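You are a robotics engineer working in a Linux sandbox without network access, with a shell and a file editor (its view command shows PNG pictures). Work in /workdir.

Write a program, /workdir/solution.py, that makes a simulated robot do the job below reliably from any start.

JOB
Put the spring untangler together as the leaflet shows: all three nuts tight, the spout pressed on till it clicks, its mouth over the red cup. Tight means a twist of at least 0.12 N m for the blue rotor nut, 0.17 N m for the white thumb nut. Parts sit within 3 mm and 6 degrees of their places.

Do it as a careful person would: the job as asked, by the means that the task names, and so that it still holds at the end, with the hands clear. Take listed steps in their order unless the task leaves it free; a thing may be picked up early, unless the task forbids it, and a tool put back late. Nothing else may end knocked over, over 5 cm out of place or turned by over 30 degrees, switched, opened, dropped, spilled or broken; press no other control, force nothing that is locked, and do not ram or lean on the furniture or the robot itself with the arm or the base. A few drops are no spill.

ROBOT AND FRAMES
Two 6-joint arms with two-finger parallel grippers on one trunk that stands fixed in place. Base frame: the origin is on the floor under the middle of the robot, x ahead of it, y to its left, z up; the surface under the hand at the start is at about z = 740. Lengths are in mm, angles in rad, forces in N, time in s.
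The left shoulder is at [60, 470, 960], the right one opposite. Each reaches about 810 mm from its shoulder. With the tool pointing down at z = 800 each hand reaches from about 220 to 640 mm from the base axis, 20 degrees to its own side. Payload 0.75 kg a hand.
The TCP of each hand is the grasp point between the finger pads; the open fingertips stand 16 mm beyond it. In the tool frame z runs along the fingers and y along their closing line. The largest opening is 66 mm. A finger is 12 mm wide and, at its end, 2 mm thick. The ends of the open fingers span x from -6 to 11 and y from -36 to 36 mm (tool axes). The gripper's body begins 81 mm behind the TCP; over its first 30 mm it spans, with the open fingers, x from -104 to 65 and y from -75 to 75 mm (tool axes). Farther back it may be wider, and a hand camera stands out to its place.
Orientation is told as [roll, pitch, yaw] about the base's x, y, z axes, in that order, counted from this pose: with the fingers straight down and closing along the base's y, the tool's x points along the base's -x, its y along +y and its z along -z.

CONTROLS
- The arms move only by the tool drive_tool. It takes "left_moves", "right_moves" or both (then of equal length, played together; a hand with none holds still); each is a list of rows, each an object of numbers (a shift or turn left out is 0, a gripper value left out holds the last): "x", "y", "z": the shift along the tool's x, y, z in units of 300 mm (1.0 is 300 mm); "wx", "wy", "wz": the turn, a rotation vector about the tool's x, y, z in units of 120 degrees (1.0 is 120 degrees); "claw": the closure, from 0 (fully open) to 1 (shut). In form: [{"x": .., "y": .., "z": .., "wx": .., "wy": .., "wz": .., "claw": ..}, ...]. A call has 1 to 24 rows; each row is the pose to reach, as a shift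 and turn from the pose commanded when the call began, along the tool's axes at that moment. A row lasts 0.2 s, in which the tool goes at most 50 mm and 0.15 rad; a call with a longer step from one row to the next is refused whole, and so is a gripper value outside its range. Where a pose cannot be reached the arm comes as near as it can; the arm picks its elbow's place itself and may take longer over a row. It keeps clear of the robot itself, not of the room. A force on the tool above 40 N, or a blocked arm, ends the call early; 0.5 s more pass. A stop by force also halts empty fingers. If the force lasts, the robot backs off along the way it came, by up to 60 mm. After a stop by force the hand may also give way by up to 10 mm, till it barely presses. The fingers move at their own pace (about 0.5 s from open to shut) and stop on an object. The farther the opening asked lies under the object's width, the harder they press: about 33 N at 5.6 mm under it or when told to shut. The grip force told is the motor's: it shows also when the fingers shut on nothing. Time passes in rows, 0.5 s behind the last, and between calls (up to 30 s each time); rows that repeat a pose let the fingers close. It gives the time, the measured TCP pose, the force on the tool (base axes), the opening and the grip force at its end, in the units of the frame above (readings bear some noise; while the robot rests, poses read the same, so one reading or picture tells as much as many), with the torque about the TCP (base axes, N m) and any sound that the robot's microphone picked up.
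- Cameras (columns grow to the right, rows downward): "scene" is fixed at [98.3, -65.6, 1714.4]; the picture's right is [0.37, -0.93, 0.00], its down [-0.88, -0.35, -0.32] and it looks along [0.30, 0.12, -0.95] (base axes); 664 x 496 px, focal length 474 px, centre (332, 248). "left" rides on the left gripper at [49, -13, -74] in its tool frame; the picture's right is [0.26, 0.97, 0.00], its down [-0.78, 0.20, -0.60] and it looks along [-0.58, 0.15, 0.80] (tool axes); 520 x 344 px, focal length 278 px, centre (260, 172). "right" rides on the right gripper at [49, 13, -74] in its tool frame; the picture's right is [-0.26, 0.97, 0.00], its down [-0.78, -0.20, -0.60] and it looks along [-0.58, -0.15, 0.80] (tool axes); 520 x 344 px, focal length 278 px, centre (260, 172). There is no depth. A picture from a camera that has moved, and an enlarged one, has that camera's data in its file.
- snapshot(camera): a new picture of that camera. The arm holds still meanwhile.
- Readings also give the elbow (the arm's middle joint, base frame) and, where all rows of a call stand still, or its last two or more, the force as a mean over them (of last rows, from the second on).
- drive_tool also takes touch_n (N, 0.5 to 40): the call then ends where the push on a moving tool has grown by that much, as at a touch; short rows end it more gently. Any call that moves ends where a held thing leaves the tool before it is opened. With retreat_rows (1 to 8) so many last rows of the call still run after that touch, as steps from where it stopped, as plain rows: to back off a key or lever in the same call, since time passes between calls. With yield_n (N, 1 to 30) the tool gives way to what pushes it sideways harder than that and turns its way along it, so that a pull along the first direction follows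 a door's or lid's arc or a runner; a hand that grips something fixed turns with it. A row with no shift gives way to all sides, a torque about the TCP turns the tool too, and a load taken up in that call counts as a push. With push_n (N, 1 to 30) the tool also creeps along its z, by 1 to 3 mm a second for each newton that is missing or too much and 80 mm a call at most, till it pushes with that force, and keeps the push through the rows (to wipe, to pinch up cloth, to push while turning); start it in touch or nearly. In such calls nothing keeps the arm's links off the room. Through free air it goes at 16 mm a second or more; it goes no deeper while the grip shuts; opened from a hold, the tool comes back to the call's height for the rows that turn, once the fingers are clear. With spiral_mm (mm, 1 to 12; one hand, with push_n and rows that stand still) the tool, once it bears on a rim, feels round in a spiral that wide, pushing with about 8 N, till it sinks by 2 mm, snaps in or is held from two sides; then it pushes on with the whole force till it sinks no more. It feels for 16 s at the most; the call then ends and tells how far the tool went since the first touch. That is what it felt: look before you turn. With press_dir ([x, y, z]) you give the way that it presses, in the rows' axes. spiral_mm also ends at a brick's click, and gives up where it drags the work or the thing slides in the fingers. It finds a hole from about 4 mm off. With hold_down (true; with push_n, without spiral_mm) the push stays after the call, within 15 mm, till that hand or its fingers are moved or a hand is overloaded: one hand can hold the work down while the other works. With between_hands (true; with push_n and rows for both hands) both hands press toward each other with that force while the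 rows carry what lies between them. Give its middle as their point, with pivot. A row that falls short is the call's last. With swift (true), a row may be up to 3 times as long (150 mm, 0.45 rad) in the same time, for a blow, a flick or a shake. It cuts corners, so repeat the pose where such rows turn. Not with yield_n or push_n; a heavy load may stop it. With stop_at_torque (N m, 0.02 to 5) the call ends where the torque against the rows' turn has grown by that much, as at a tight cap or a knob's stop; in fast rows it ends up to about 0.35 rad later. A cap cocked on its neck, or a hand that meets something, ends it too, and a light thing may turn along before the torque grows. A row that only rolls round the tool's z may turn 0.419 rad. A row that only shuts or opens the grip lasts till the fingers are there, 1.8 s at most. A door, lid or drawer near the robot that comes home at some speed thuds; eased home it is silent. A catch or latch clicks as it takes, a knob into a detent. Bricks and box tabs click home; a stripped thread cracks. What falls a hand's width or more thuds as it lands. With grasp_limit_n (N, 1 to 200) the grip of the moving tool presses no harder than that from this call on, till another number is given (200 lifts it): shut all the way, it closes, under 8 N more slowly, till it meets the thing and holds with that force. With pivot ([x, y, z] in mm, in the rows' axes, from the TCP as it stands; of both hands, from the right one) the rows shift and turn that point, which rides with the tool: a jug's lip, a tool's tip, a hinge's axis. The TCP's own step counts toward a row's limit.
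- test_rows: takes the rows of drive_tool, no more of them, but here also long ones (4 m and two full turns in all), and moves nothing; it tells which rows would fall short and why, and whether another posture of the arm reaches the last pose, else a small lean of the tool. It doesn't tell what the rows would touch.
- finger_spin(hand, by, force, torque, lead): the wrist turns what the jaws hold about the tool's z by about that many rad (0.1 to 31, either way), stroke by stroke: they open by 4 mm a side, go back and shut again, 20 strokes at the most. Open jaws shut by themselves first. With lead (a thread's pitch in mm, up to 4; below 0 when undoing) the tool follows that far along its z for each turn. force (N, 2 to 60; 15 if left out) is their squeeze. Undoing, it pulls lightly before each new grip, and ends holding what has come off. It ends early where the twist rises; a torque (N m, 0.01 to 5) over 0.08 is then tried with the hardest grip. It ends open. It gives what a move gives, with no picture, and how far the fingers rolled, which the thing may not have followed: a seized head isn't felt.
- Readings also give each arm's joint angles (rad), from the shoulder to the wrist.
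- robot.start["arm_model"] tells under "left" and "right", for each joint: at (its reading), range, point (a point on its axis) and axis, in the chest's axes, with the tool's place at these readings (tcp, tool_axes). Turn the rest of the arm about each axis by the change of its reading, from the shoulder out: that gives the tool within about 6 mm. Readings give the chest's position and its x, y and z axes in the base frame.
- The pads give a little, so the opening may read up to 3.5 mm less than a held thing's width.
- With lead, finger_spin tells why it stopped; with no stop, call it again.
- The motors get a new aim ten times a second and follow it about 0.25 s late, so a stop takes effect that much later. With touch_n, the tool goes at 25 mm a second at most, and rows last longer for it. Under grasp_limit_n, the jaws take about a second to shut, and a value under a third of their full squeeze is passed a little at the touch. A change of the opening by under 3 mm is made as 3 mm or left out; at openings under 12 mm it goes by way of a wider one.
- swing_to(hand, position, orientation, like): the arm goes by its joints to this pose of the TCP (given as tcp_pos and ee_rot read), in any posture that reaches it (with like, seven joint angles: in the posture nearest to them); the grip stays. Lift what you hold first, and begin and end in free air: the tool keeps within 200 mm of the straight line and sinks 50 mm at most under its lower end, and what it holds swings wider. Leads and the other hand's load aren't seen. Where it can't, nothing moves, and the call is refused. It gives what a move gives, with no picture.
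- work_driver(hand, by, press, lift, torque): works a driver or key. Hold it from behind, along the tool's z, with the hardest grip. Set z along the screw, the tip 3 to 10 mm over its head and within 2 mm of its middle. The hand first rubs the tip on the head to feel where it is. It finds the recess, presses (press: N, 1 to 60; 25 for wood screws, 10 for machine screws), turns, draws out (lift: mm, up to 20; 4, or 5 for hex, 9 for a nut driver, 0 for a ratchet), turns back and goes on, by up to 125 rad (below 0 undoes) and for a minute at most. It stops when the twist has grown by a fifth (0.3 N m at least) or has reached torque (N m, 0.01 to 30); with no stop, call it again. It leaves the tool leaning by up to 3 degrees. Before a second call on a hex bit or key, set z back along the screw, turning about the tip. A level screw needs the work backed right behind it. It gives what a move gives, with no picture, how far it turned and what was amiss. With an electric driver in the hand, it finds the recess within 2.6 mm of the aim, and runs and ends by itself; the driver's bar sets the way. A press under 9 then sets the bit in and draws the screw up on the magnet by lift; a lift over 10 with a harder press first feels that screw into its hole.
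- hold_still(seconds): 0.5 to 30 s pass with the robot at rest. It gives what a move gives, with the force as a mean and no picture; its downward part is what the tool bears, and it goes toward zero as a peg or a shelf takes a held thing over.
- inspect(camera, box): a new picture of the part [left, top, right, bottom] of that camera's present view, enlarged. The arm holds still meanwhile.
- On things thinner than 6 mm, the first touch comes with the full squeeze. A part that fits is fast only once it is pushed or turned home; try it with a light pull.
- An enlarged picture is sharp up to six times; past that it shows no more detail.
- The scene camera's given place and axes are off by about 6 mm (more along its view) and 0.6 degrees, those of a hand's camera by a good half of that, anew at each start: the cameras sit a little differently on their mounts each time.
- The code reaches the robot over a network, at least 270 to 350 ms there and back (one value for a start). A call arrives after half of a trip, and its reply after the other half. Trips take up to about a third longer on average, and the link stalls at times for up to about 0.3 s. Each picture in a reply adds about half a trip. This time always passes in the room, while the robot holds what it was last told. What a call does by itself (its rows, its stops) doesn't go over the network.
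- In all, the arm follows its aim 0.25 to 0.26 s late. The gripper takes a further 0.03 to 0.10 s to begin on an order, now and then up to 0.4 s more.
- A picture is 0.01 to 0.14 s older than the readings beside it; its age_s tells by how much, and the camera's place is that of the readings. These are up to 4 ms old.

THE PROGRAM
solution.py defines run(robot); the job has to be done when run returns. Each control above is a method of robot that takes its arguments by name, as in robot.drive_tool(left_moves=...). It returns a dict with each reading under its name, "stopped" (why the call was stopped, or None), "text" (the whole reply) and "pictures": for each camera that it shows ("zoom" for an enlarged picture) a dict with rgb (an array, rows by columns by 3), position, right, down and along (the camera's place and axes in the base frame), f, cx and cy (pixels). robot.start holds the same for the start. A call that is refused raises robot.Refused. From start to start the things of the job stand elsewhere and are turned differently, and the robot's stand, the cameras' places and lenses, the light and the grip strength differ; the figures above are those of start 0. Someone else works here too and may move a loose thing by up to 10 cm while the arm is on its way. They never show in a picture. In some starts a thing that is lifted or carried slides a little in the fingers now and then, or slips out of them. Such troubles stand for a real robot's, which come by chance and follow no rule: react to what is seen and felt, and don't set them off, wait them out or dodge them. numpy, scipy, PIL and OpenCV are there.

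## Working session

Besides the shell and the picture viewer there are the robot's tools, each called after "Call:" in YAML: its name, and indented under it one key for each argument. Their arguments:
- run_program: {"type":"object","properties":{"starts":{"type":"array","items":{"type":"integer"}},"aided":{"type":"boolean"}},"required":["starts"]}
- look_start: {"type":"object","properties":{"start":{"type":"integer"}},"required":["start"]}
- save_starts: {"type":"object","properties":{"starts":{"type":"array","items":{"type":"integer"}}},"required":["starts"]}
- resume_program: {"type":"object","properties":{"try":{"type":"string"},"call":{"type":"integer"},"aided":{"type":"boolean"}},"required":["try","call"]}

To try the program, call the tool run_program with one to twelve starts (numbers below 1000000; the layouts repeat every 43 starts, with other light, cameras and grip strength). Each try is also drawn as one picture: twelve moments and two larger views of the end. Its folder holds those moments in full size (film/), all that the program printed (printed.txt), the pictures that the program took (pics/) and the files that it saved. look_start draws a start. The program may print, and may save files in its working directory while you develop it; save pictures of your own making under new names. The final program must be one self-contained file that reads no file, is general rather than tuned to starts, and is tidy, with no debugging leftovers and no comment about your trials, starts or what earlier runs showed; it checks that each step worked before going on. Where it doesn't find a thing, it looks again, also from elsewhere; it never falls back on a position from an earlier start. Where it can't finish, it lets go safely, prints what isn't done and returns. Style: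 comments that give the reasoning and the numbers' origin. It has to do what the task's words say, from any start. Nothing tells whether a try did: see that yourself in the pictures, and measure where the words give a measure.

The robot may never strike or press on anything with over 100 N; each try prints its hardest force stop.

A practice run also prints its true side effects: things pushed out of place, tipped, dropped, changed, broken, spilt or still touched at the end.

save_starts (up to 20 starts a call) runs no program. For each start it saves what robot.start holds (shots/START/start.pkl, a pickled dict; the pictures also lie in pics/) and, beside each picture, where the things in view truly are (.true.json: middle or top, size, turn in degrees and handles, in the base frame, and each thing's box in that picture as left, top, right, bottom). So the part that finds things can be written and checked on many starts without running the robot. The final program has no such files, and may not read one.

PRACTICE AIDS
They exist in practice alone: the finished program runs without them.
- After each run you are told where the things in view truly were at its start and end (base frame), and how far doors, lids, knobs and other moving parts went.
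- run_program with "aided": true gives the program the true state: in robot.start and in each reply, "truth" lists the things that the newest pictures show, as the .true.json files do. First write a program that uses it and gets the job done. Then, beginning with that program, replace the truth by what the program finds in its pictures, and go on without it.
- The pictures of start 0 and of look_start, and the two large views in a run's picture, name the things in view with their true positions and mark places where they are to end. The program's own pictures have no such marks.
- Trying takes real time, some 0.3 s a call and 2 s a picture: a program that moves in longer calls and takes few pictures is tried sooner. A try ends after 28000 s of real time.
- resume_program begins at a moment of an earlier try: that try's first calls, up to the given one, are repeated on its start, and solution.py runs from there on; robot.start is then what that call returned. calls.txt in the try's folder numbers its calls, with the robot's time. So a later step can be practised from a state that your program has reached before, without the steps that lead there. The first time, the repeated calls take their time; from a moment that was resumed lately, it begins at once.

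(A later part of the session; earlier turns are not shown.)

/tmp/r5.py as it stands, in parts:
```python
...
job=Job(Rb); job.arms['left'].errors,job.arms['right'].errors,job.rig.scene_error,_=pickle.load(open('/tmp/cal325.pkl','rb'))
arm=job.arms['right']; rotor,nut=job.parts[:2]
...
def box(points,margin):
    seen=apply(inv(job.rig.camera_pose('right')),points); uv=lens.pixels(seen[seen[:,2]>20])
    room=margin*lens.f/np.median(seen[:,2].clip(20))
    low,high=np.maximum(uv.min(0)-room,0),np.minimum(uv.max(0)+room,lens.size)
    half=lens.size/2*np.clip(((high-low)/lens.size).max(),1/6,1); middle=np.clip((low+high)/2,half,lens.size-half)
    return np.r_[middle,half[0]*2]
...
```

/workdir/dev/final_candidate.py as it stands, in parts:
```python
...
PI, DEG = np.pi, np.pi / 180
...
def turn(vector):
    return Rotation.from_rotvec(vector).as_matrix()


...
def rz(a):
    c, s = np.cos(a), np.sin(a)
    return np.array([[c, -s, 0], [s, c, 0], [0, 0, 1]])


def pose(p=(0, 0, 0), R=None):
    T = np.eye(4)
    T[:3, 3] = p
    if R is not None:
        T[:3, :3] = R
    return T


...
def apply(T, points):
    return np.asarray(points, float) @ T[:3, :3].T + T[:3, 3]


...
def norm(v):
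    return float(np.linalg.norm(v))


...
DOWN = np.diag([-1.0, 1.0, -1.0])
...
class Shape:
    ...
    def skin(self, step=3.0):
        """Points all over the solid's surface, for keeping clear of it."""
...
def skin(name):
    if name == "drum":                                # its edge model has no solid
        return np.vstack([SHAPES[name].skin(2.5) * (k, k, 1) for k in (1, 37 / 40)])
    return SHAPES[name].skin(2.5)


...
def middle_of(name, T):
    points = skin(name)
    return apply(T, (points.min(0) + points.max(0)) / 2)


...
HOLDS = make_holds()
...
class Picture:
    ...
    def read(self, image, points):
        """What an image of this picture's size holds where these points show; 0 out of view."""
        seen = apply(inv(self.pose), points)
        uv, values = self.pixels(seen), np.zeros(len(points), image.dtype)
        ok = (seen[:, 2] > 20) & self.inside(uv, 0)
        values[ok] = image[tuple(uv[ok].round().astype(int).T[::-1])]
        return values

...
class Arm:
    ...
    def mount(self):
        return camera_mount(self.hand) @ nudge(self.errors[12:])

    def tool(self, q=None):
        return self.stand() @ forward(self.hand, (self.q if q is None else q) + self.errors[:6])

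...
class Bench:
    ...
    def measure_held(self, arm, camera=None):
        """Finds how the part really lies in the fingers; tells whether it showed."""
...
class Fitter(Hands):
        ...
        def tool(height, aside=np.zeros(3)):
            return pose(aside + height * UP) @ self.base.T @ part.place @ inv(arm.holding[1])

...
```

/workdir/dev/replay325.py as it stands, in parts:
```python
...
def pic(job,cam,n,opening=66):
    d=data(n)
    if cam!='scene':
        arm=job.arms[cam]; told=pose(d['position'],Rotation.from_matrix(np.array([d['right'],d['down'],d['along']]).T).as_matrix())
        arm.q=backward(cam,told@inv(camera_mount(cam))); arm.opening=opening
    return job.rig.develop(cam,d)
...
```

```bash
cd /workdir && sed -n '1,13p' /tmp/r5.py > /tmp/r8.py && cat >> /tmp/r8.py <<'E'
rng=np.random.default_rng(int(sys.argv[1])); nut.hold=HOLDS['blue nut'][0]
ps={n:pic(job,'right',n,21.9) for n in (429,433,435,466,467,512)}
eye=arm.mount()[:3,3]; res=[]
for k in range(90):
    H=pose((0,0,20)+rng.normal(size=3)*(1.0,.15,1.0),turn(rng.normal(size=3)*1.0*DEG)@DOWN@rz(rng.uniform(0,7))); arm.holding=nut,H; out=[]; bs=[]
    d=[norm(middle_of('blue nut',H)-eye)]
    for n in (429,433,435):
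        arm.q=ps[n].q; cnt=[]; bs.append(box(apply(arm.tool()@arm.holding[1],skin('blue nut')[::20]),11.6))
        job.rig.close_up=lambda c,pts,m:(cnt.append(1),ps[n])[1]
        ok=job.measure_held(arm); H=arm.holding[1]; d.append(norm(middle_of('blue nut',H)-eye))
        out.append('%4.1f %4.1f %4.1f %s%d'%(H[0,3],H[2,3],H[0,2]/DEG,'+' if ok else '-',len(cnt)))
    res.append(d)
    if abs(np.diff(d)[1:]).max()>0.9: print(np.array(d),' | '.join(out),np.array(bs).round(0).tolist())
res=np.array(res); print(res.mean(0),res.std(0),res.min(0),res.max(0))
E
python3 /tmp/r8.py 1 > /tmp/o1 & python3 /tmp/r8.py 2 > /tmp/o2; wait; cat /tmp/o1 /tmp/o2
```

```text
[100.01  99.86  99.86  99.8 ] [0.9  0.78 0.69 0.62] [97.49 97.82 98.11 98.17] [102.8  102.38 102.09 101.8 ]
[100.17 100.01  99.99  99.92] [0.98 0.84 0.74 0.67] [97.92 97.95 98.1  98.26] [102.15 101.5  101.38 101.21]
```

```bash
cd /workdir && for n in 429 432 433 435 436 466 467 468 512 513 799 802 803 805 806; do echo -n "$n "; cat runs/058_start325/pics/${n}_*.json; echo; done; sed -n 376,402p runs/058_start325/calls.txt | tr '\n' ';'; diff runs/058_start325/solution.py dev/final_candidate.py && echo same
```

```text
429 {"position": [277.2, -190.5, 870.0], "right": [-0.3619, 0.9314, -0.0379], "down": [0.7201, 0.3052, 0.6232], "along": [0.592, 0.1983, -0.7812], "f": 733.7, "cx": 285.1, "cy": 272.3, "age_s": 0.021}
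432 {"position": [292.3, -62.5, 952.3], "right": [0.2844, 0.9586, -0.0055], "down": [0.6974, -0.2029, 0.6873], "along": [0.6578, -0.1994, -0.7263], "f": 345.8, "cx": 196.6, "cy": 214.0, "age_s": 0.051}
433 {"position": [292.3, -62.6, 952.1], "right": [0.2844, 0.9586, -0.0059], "down": [0.6975, -0.2027, 0.6872], "along": [0.6576, -0.1996, -0.7264], "f": 729.9, "cx": 286.3, "cy": 281.0, "age_s": 0.043}
435 {"position": [295.0, -58.3, 937.9], "right": [0.2826, 0.9592, -0.0102], "down": [0.6834, -0.1939, 0.7038], "along": [0.6731, -0.2058, -0.7103], "f": 708.5, "cx": 288.0, "cy": 279.1, "age_s": 0.039}
436 {"position": [295.0, -58.2, 938.0], "right": [0.2826, 0.9592, -0.0098], "down": [0.6832, -0.1941, 0.704], "along": [0.6734, -0.2055, -0.7102], "f": 278.0, "cx": 260.0, "cy": 172.0, "age_s": 0.039}
466 {"position": [296.0, -57.8, 938.4], "right": [0.2873, 0.9577, -0.0142], "down": [0.68, -0.1934, 0.7072], "along": [0.6746, -0.2129, -0.7069], "f": 701.7, "cx": 287.8, "cy": 278.0, "age_s": 0.049}
467 {"position": [296.0, -57.8, 938.6], "right": [0.2872, 0.9578, -0.0139], "down": [0.6798, -0.1936, 0.7074], "along": [0.6748, -0.2126, -0.7067], "f": 508.6, "cx": 280.1, "cy": 248.9, "age_s": 0.021}
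468 {"position": [296.0, -57.8, 938.8], "right": [0.2872, 0.9578, -0.0135], "down": [0.6797, -0.1938, 0.7075], "along": [0.675, -0.2123, -0.7066], "f": 278.0, "cx": 260.0, "cy": 172.0, "age_s": 0.037}
512 {"position": [295.1, -58.9, 939.6], "right": [0.2841, 0.9587, 0.0115], "down": [0.6855, -0.2115, 0.6967], "along": [0.6703, -0.1899, -0.7173], "f": 718.9, "cx": 287.2, "cy": 279.3, "age_s": 0.029}
513 {"position": [295.1, -59.0, 939.7], "right": [0.2841, 0.9587, 0.0116], "down": [0.6855, -0.2115, 0.6967], "along": [0.6704, -0.1899, -0.7172], "f": 278.0, "cx": 260.0, "cy": 172.0, "age_s": 0.028}
799 {"position": [281.7, -190.3, 870.2], "right": [-0.3688, 0.9282, -0.0498], "down": [0.7198, 0.319, 0.6166], "along": [0.5881, 0.1916, -0.7857], "f": 729.9, "cx": 281.0, "cy": 252.1, "age_s": 0.029}
802 {"position": [294.8, -56.9, 950.8], "right": [0.2805, 0.9596, -0.0222], "down": [0.7173, -0.1943, 0.669], "along": [0.6377, -0.2035, -0.7429], "f": 321.2, "cx": 219.6, "cy": 198.8, "age_s": 0.038}
803 {"position": [294.8, -56.9, 950.6], "right": [0.2805, 0.9596, -0.0226], "down": [0.7175, -0.194, 0.6689], "along": [0.6375, -0.2038, -0.7429], "f": 735.5, "cx": 278.5, "cy": 262.0, "age_s": 0.024}
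805 {"position": [294.0, -59.5, 940.0], "right": [0.2818, 0.9595, -0.0038], "down": [0.7033, -0.2039, 0.681], "along": [0.6526, -0.1946, -0.7322], "f": 729.9, "cx": 278.4, "cy": 262.6, "age_s": 0.023}
806 {"position": [294.0, -59.5, 940.1], "right": [0.2818, 0.9595, -0.0037], "down": [0.7032, -0.2039, 0.6811], "along": [0.6527, -0.1945, -0.7322], "f": 278.0, "cx": 260.0, "cy": 172.0, "age_s": 0.042}
376 624.3 s drive_tool;377 624.7 s inspect;378 625.5 s inspect;379 628.2 s drive_tool;380 628.6 s snapshot;381 634.8 s drive_tool;382 636.3 s drive_tool;383 636.7 s snapshot;384 637.3 s snapshot;385 638.0 s inspect;386 639.8 s drive_tool;387 641.7 s drive_tool;388 642.7 s drive_tool;389 643.1 s inspect;390 645.6 s drive_tool;391 646.9 s drive_tool;392 648.4 s drive_tool;393 650.3 s drive_tool;394 652.3 s drive_tool;395 652.7 s inspect;396 659.1 s drive_tool;397 661.0 s drive_tool;398 661.5 s inspect;399 662.2 s inspect;400 664.4 s drive_tool;401 664.7 s inspect;402 665.3 s snapshot;same
```

```bash
cd /workdir && grep -n "DEV" src/*.py; grep -h peck runs/059_start325/log.txt; ls -d runs/04[5-9]_* runs/05[0-7]_* | wc -l
```

```text
src/40_arm.py:40:        self.torque = np.array(reply[self.hand + "_ft_torque"])  #DEV
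src/60_bench.py:219:            tr("   watch", camera, part.name, np.quantile(mm, (0.5, 0.8, 0.9)))  #DEV
src/65_hands.py:172:            log("  pull", arm.force, (arm.tool() - start)[:3, 3])  #DEV
src/65_hands.py:215:        log("  set down", (arm.tool() - goal)[:3, 3])  #DEV
src/70_fitting.py:148:            log("  drawn", (inv(goal) @ self.base.T)[:2, 3], yaw_of(inv(goal) @ self.base.T) / DEG, held - apply(self.base.T, (x, 0, 0)), arm.force, seen)  #DEV
src/70_fitting.py:279:            log("  peck", k, off() / ([1] * 3 + [DEG] * 3))  #DEV
src/70_fitting.py:293:            log("  press", arm.force, gap(self.base.T @ part.place, arm.tool() @ arm.holding[1]))  #DEV
src/70_fitting.py:308:        log("  seat", part.name, found.edges, found.paint, found.count, gap(place, found.T) / ([1] * 3 + [DEG] * 3))  #DEV
src/70_fitting.py:395:            log("  tighten", round(abs(arm.q[5] - before), 2), stops, arm.opening)  #DEV
src/70_fitting.py:408:        log("  stroke", arm.hand, first, last)  #DEV
src/70_fitting.py:427:            log("  turned", round(part.height, 2), seated, crept, arm.opening, (arm.tool() - self.spinning(part))[:3, 3])  #DEV
[314 t517]   peck 0 [-0.71  0.19 -0.24  0.02  0.56 -0.1 ]
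[393 t649]   peck 0 [ 0.24 -0.95  6.89 -1.51  0.01 -0.21]
[584 t991]   peck 0 [-1.28  0.36 -1.27  0.3   0.82 -0.  ]
[669 t1116]   peck 0 [ 0.54  0.08 -0.27 -0.04  0.15  0.41]
[747 t1230]   peck 0 [-0.38 -0.9   5.96 -2.34  1.15 -0.15]
[865 t1458]   peck 0 [ 0.36  0.32  4.8  -0.13  1.65  0.13]
[995 t1731]   peck 0 [-1.01  0.69 -0.34  0.73  0.04 -0.5 ]
[1072 t1845]   peck 0 [ 0.89  0.36  2.53  0.28 -0.01  0.21]
[1127 t1942]   peck 0 [ 1.7  -0.09 -0.55 -0.3   0.06 -0.09]
127
```

```bash
cd /workdir && md5sum solution.py dev/final_candidate.py && wc -l solution.py && python -c "import ast;ast.parse(open('solution.py').read());print('ok')" && grep -nE "open\(|pickle|np\.load|truth|imwrite|DEV" solution.py | head -20; ls
```

```text
27bd3d048a302de0d13f8702ceaa6135  solution.py
27bd3d048a302de0d13f8702ceaa6135  dev/final_candidate.py
3005 solution.py
ok
__pycache__
build.sh
dev
pics
runs
shots
solution.py
src
start0
trace.txt
```

```bash
cd /workdir && ls runs | tail -30; ls runs | grep 058 | head -20; sed -n 1,40p solution.py
```

```text
057_start314
057_start315
057_start316
057_start317
057_start318
057_start319
057_start320
057_start321
057_start322
057_start323
057_start324
058_start325
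058_start326
058_start327
058_start328
058_start329
058_start330
058_start331
058_start332
058_start333
058_start334
058_start335
058_start336
059_start325
060_start325
061_start325
062_start325
064_start325
065_start325
066_start325
058_start325
058_start326
058_start327
058_start328
058_start329
058_start330
058_start331
058_start332
058_start333
058_start334
058_start335
058_start336
"""Puts the spring untangler together with two soft, inexact arms.

Order, from the leaflet: base, rotor, blue nut, drum, lid, two white nuts, cup, spout, funnel.

The arms' readings are off by degrees and their joints stick, so every part has a measured edge
model that is fitted to the pictures: on the table to grasp it, in the fingers to know how it is
held, and on the base to know where the hand truly is. Lengths are in mm, angles in rad, and a
pose is a 4 x 4 matrix.
"""
from copy import copy
from functools import lru_cache
from itertools import combinations, product

import cv2
import numpy as np
from scipy import ndimage
from scipy.optimize import least_squares
from scipy.spatial import ConvexHull, cKDTree
from scipy.spatial.transform import Rotation

PI, DEG = np.pi, np.pi / 180
UP = np.array([0.0, 0.0, 1.0])
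TABLE = 740.0
HANDS = ("left", "right")


class Trouble(Exception):
    """A step can't be carried out as things stand."""


# --------------------------------------------------------------------------------------- poses

def turn(vector):
    return Rotation.from_rotvec(vector).as_matrix()


def turn_of(R):
    return Rotation.from_matrix(R[:3, :3]).as_rotvec()
```

```bash
cd /workdir && for d in $(ls -d runs/*058* 2>/dev/null); do echo "== $d"; find $d -name printed.txt | sort | while read f; do echo "-- $f"; tail -n 14 $f | cut -c1-170; done; done | head -220
```

```text
== runs/058_start325
-- runs/058_start325/printed.txt
  the blue nut doesn't go on
  moving the blue nut with the right hand
put the drum on
put the lid on
run the first white nut down
screw the second white nut tight
  moving the white nut with the right hand
screw the first white nut tight
put the cup in its dish
press the spout on
  passing the spout to the right hand
put the funnel in its socket
look the work over
All steps are done.
== runs/058_start326
-- runs/058_start326/printed.txt
put the drum on
put the lid on
run the first white nut down
  moving the white nut with the right hand
screw the second white nut tight
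  moving the white nut with the right hand
screw the first white nut tight
put the cup in its dish
press the spout on
  passing the spout to the left hand
put the funnel in its socket
  moving the funnel with the right hand
look the work over
All steps are done.
== runs/058_start327
-- runs/058_start327/printed.txt
  drawing the base by [-74.  55.] mm with the left hand
put the rotor on
screw the blue nut tight
put the drum on
put the lid on
run the first white nut down
screw the second white nut tight
screw the first white nut tight
put the cup in its dish
press the spout on
  passing the spout to the left hand
put the funnel in its socket
look the work over
All steps are done.
== runs/058_start328
-- runs/058_start328/printed.txt
put the rotor on
screw the blue nut tight
put the drum on
put the lid on
run the first white nut down
screw the second white nut tight
  moving the white nut with the right hand
screw the first white nut tight
put the cup in its dish
press the spout on
  passing the spout to the left hand
put the funnel in its socket
look the work over
All steps are done.
== runs/058_start329
-- runs/058_start329/printed.txt
  moving the blue nut with the right hand
put the drum on
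put the lid on
run the first white nut down
  moving the white nut with the right hand
screw the second white nut tight
  moving the white nut with the right hand
screw the first white nut tight
put the cup in its dish
press the spout on
  passing the spout to the left hand
put the funnel in its socket
look the work over
All steps are done.
== runs/058_start330
-- runs/058_start330/printed.txt
put the drum on
put the lid on
run the first white nut down
screw the second white nut tight
  moving the white nut with the left hand
screw the first white nut tight
put the cup in its dish
press the spout on
  moving the spout with the right hand
  passing the spout to the right hand
put the funnel in its socket
  the funnel isn't where it was
look the work over
All steps are done.
== runs/058_start331
-- runs/058_start331/printed.txt
  moving the blue nut with the right hand
put the drum on
put the lid on
run the first white nut down
screw the second white nut tight
  moving the white nut with the right hand
screw the first white nut tight
put the cup in its dish
press the spout on
  passing the spout to the left hand
put the funnel in its socket
  moving the funnel with the right hand
look the work over
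All steps are done.
== runs/058_start332
-- runs/058_start332/printed.txt
put the rotor on
screw the blue nut tight
put the drum on
put the lid on
run the first white nut down
screw the second white nut tight
  moving the white nut with the right hand
screw the first white nut tight
put the cup in its dish
press the spout on
  passing the spout to the left hand
put the funnel in its socket
look the work over
All steps are done.
== runs/058_start333
-- runs/058_start333/printed.txt
  moving the spout with the right hand
  moving the blue nut with the right hand
put the drum on
put the lid on
run the first white nut down
screw the second white nut tight
  moving the white nut with the left hand
screw the first white nut tight
put the cup in its dish
press the spout on
  passing the spout to the left hand
put the funnel in its socket
look the work over
All steps are done.
== runs/058_start334
-- runs/058_start334/printed.txt
screw the blue nut tight
put the drum on
put the lid on
run the first white nut down
  moving the white nut with the right hand
screw the second white nut tight
  moving the white nut with the right hand
screw the first white nut tight
put the cup in its dish
press the spout on
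  passing the spout to the left hand
put the funnel in its socket
look the work over
All steps are done.
== runs/058_start335
-- runs/058_start335/printed.txt
put the rotor on
screw the blue nut tight
put the drum on
put the lid on
run the first white nut down
screw the second white nut tight
screw the first white nut tight
put the cup in its dish
press the spout on
  moving the spout with the left hand
  passing the spout to the left hand
put the funnel in its socket
look the work over
All steps are done.
== runs/058_start336
-- runs/058_start336/printed.txt
put the drum on
put the lid on
run the first white nut down
screw the second white nut tight
  moving the white nut with the right hand
  the white nut isn't where it was
  moving the white nut with the right hand
screw the first white nut tight
put the cup in its dish
press the spout on
  passing the spout to the left hand
put the funnel in its socket
look the work over
All steps are done.
```

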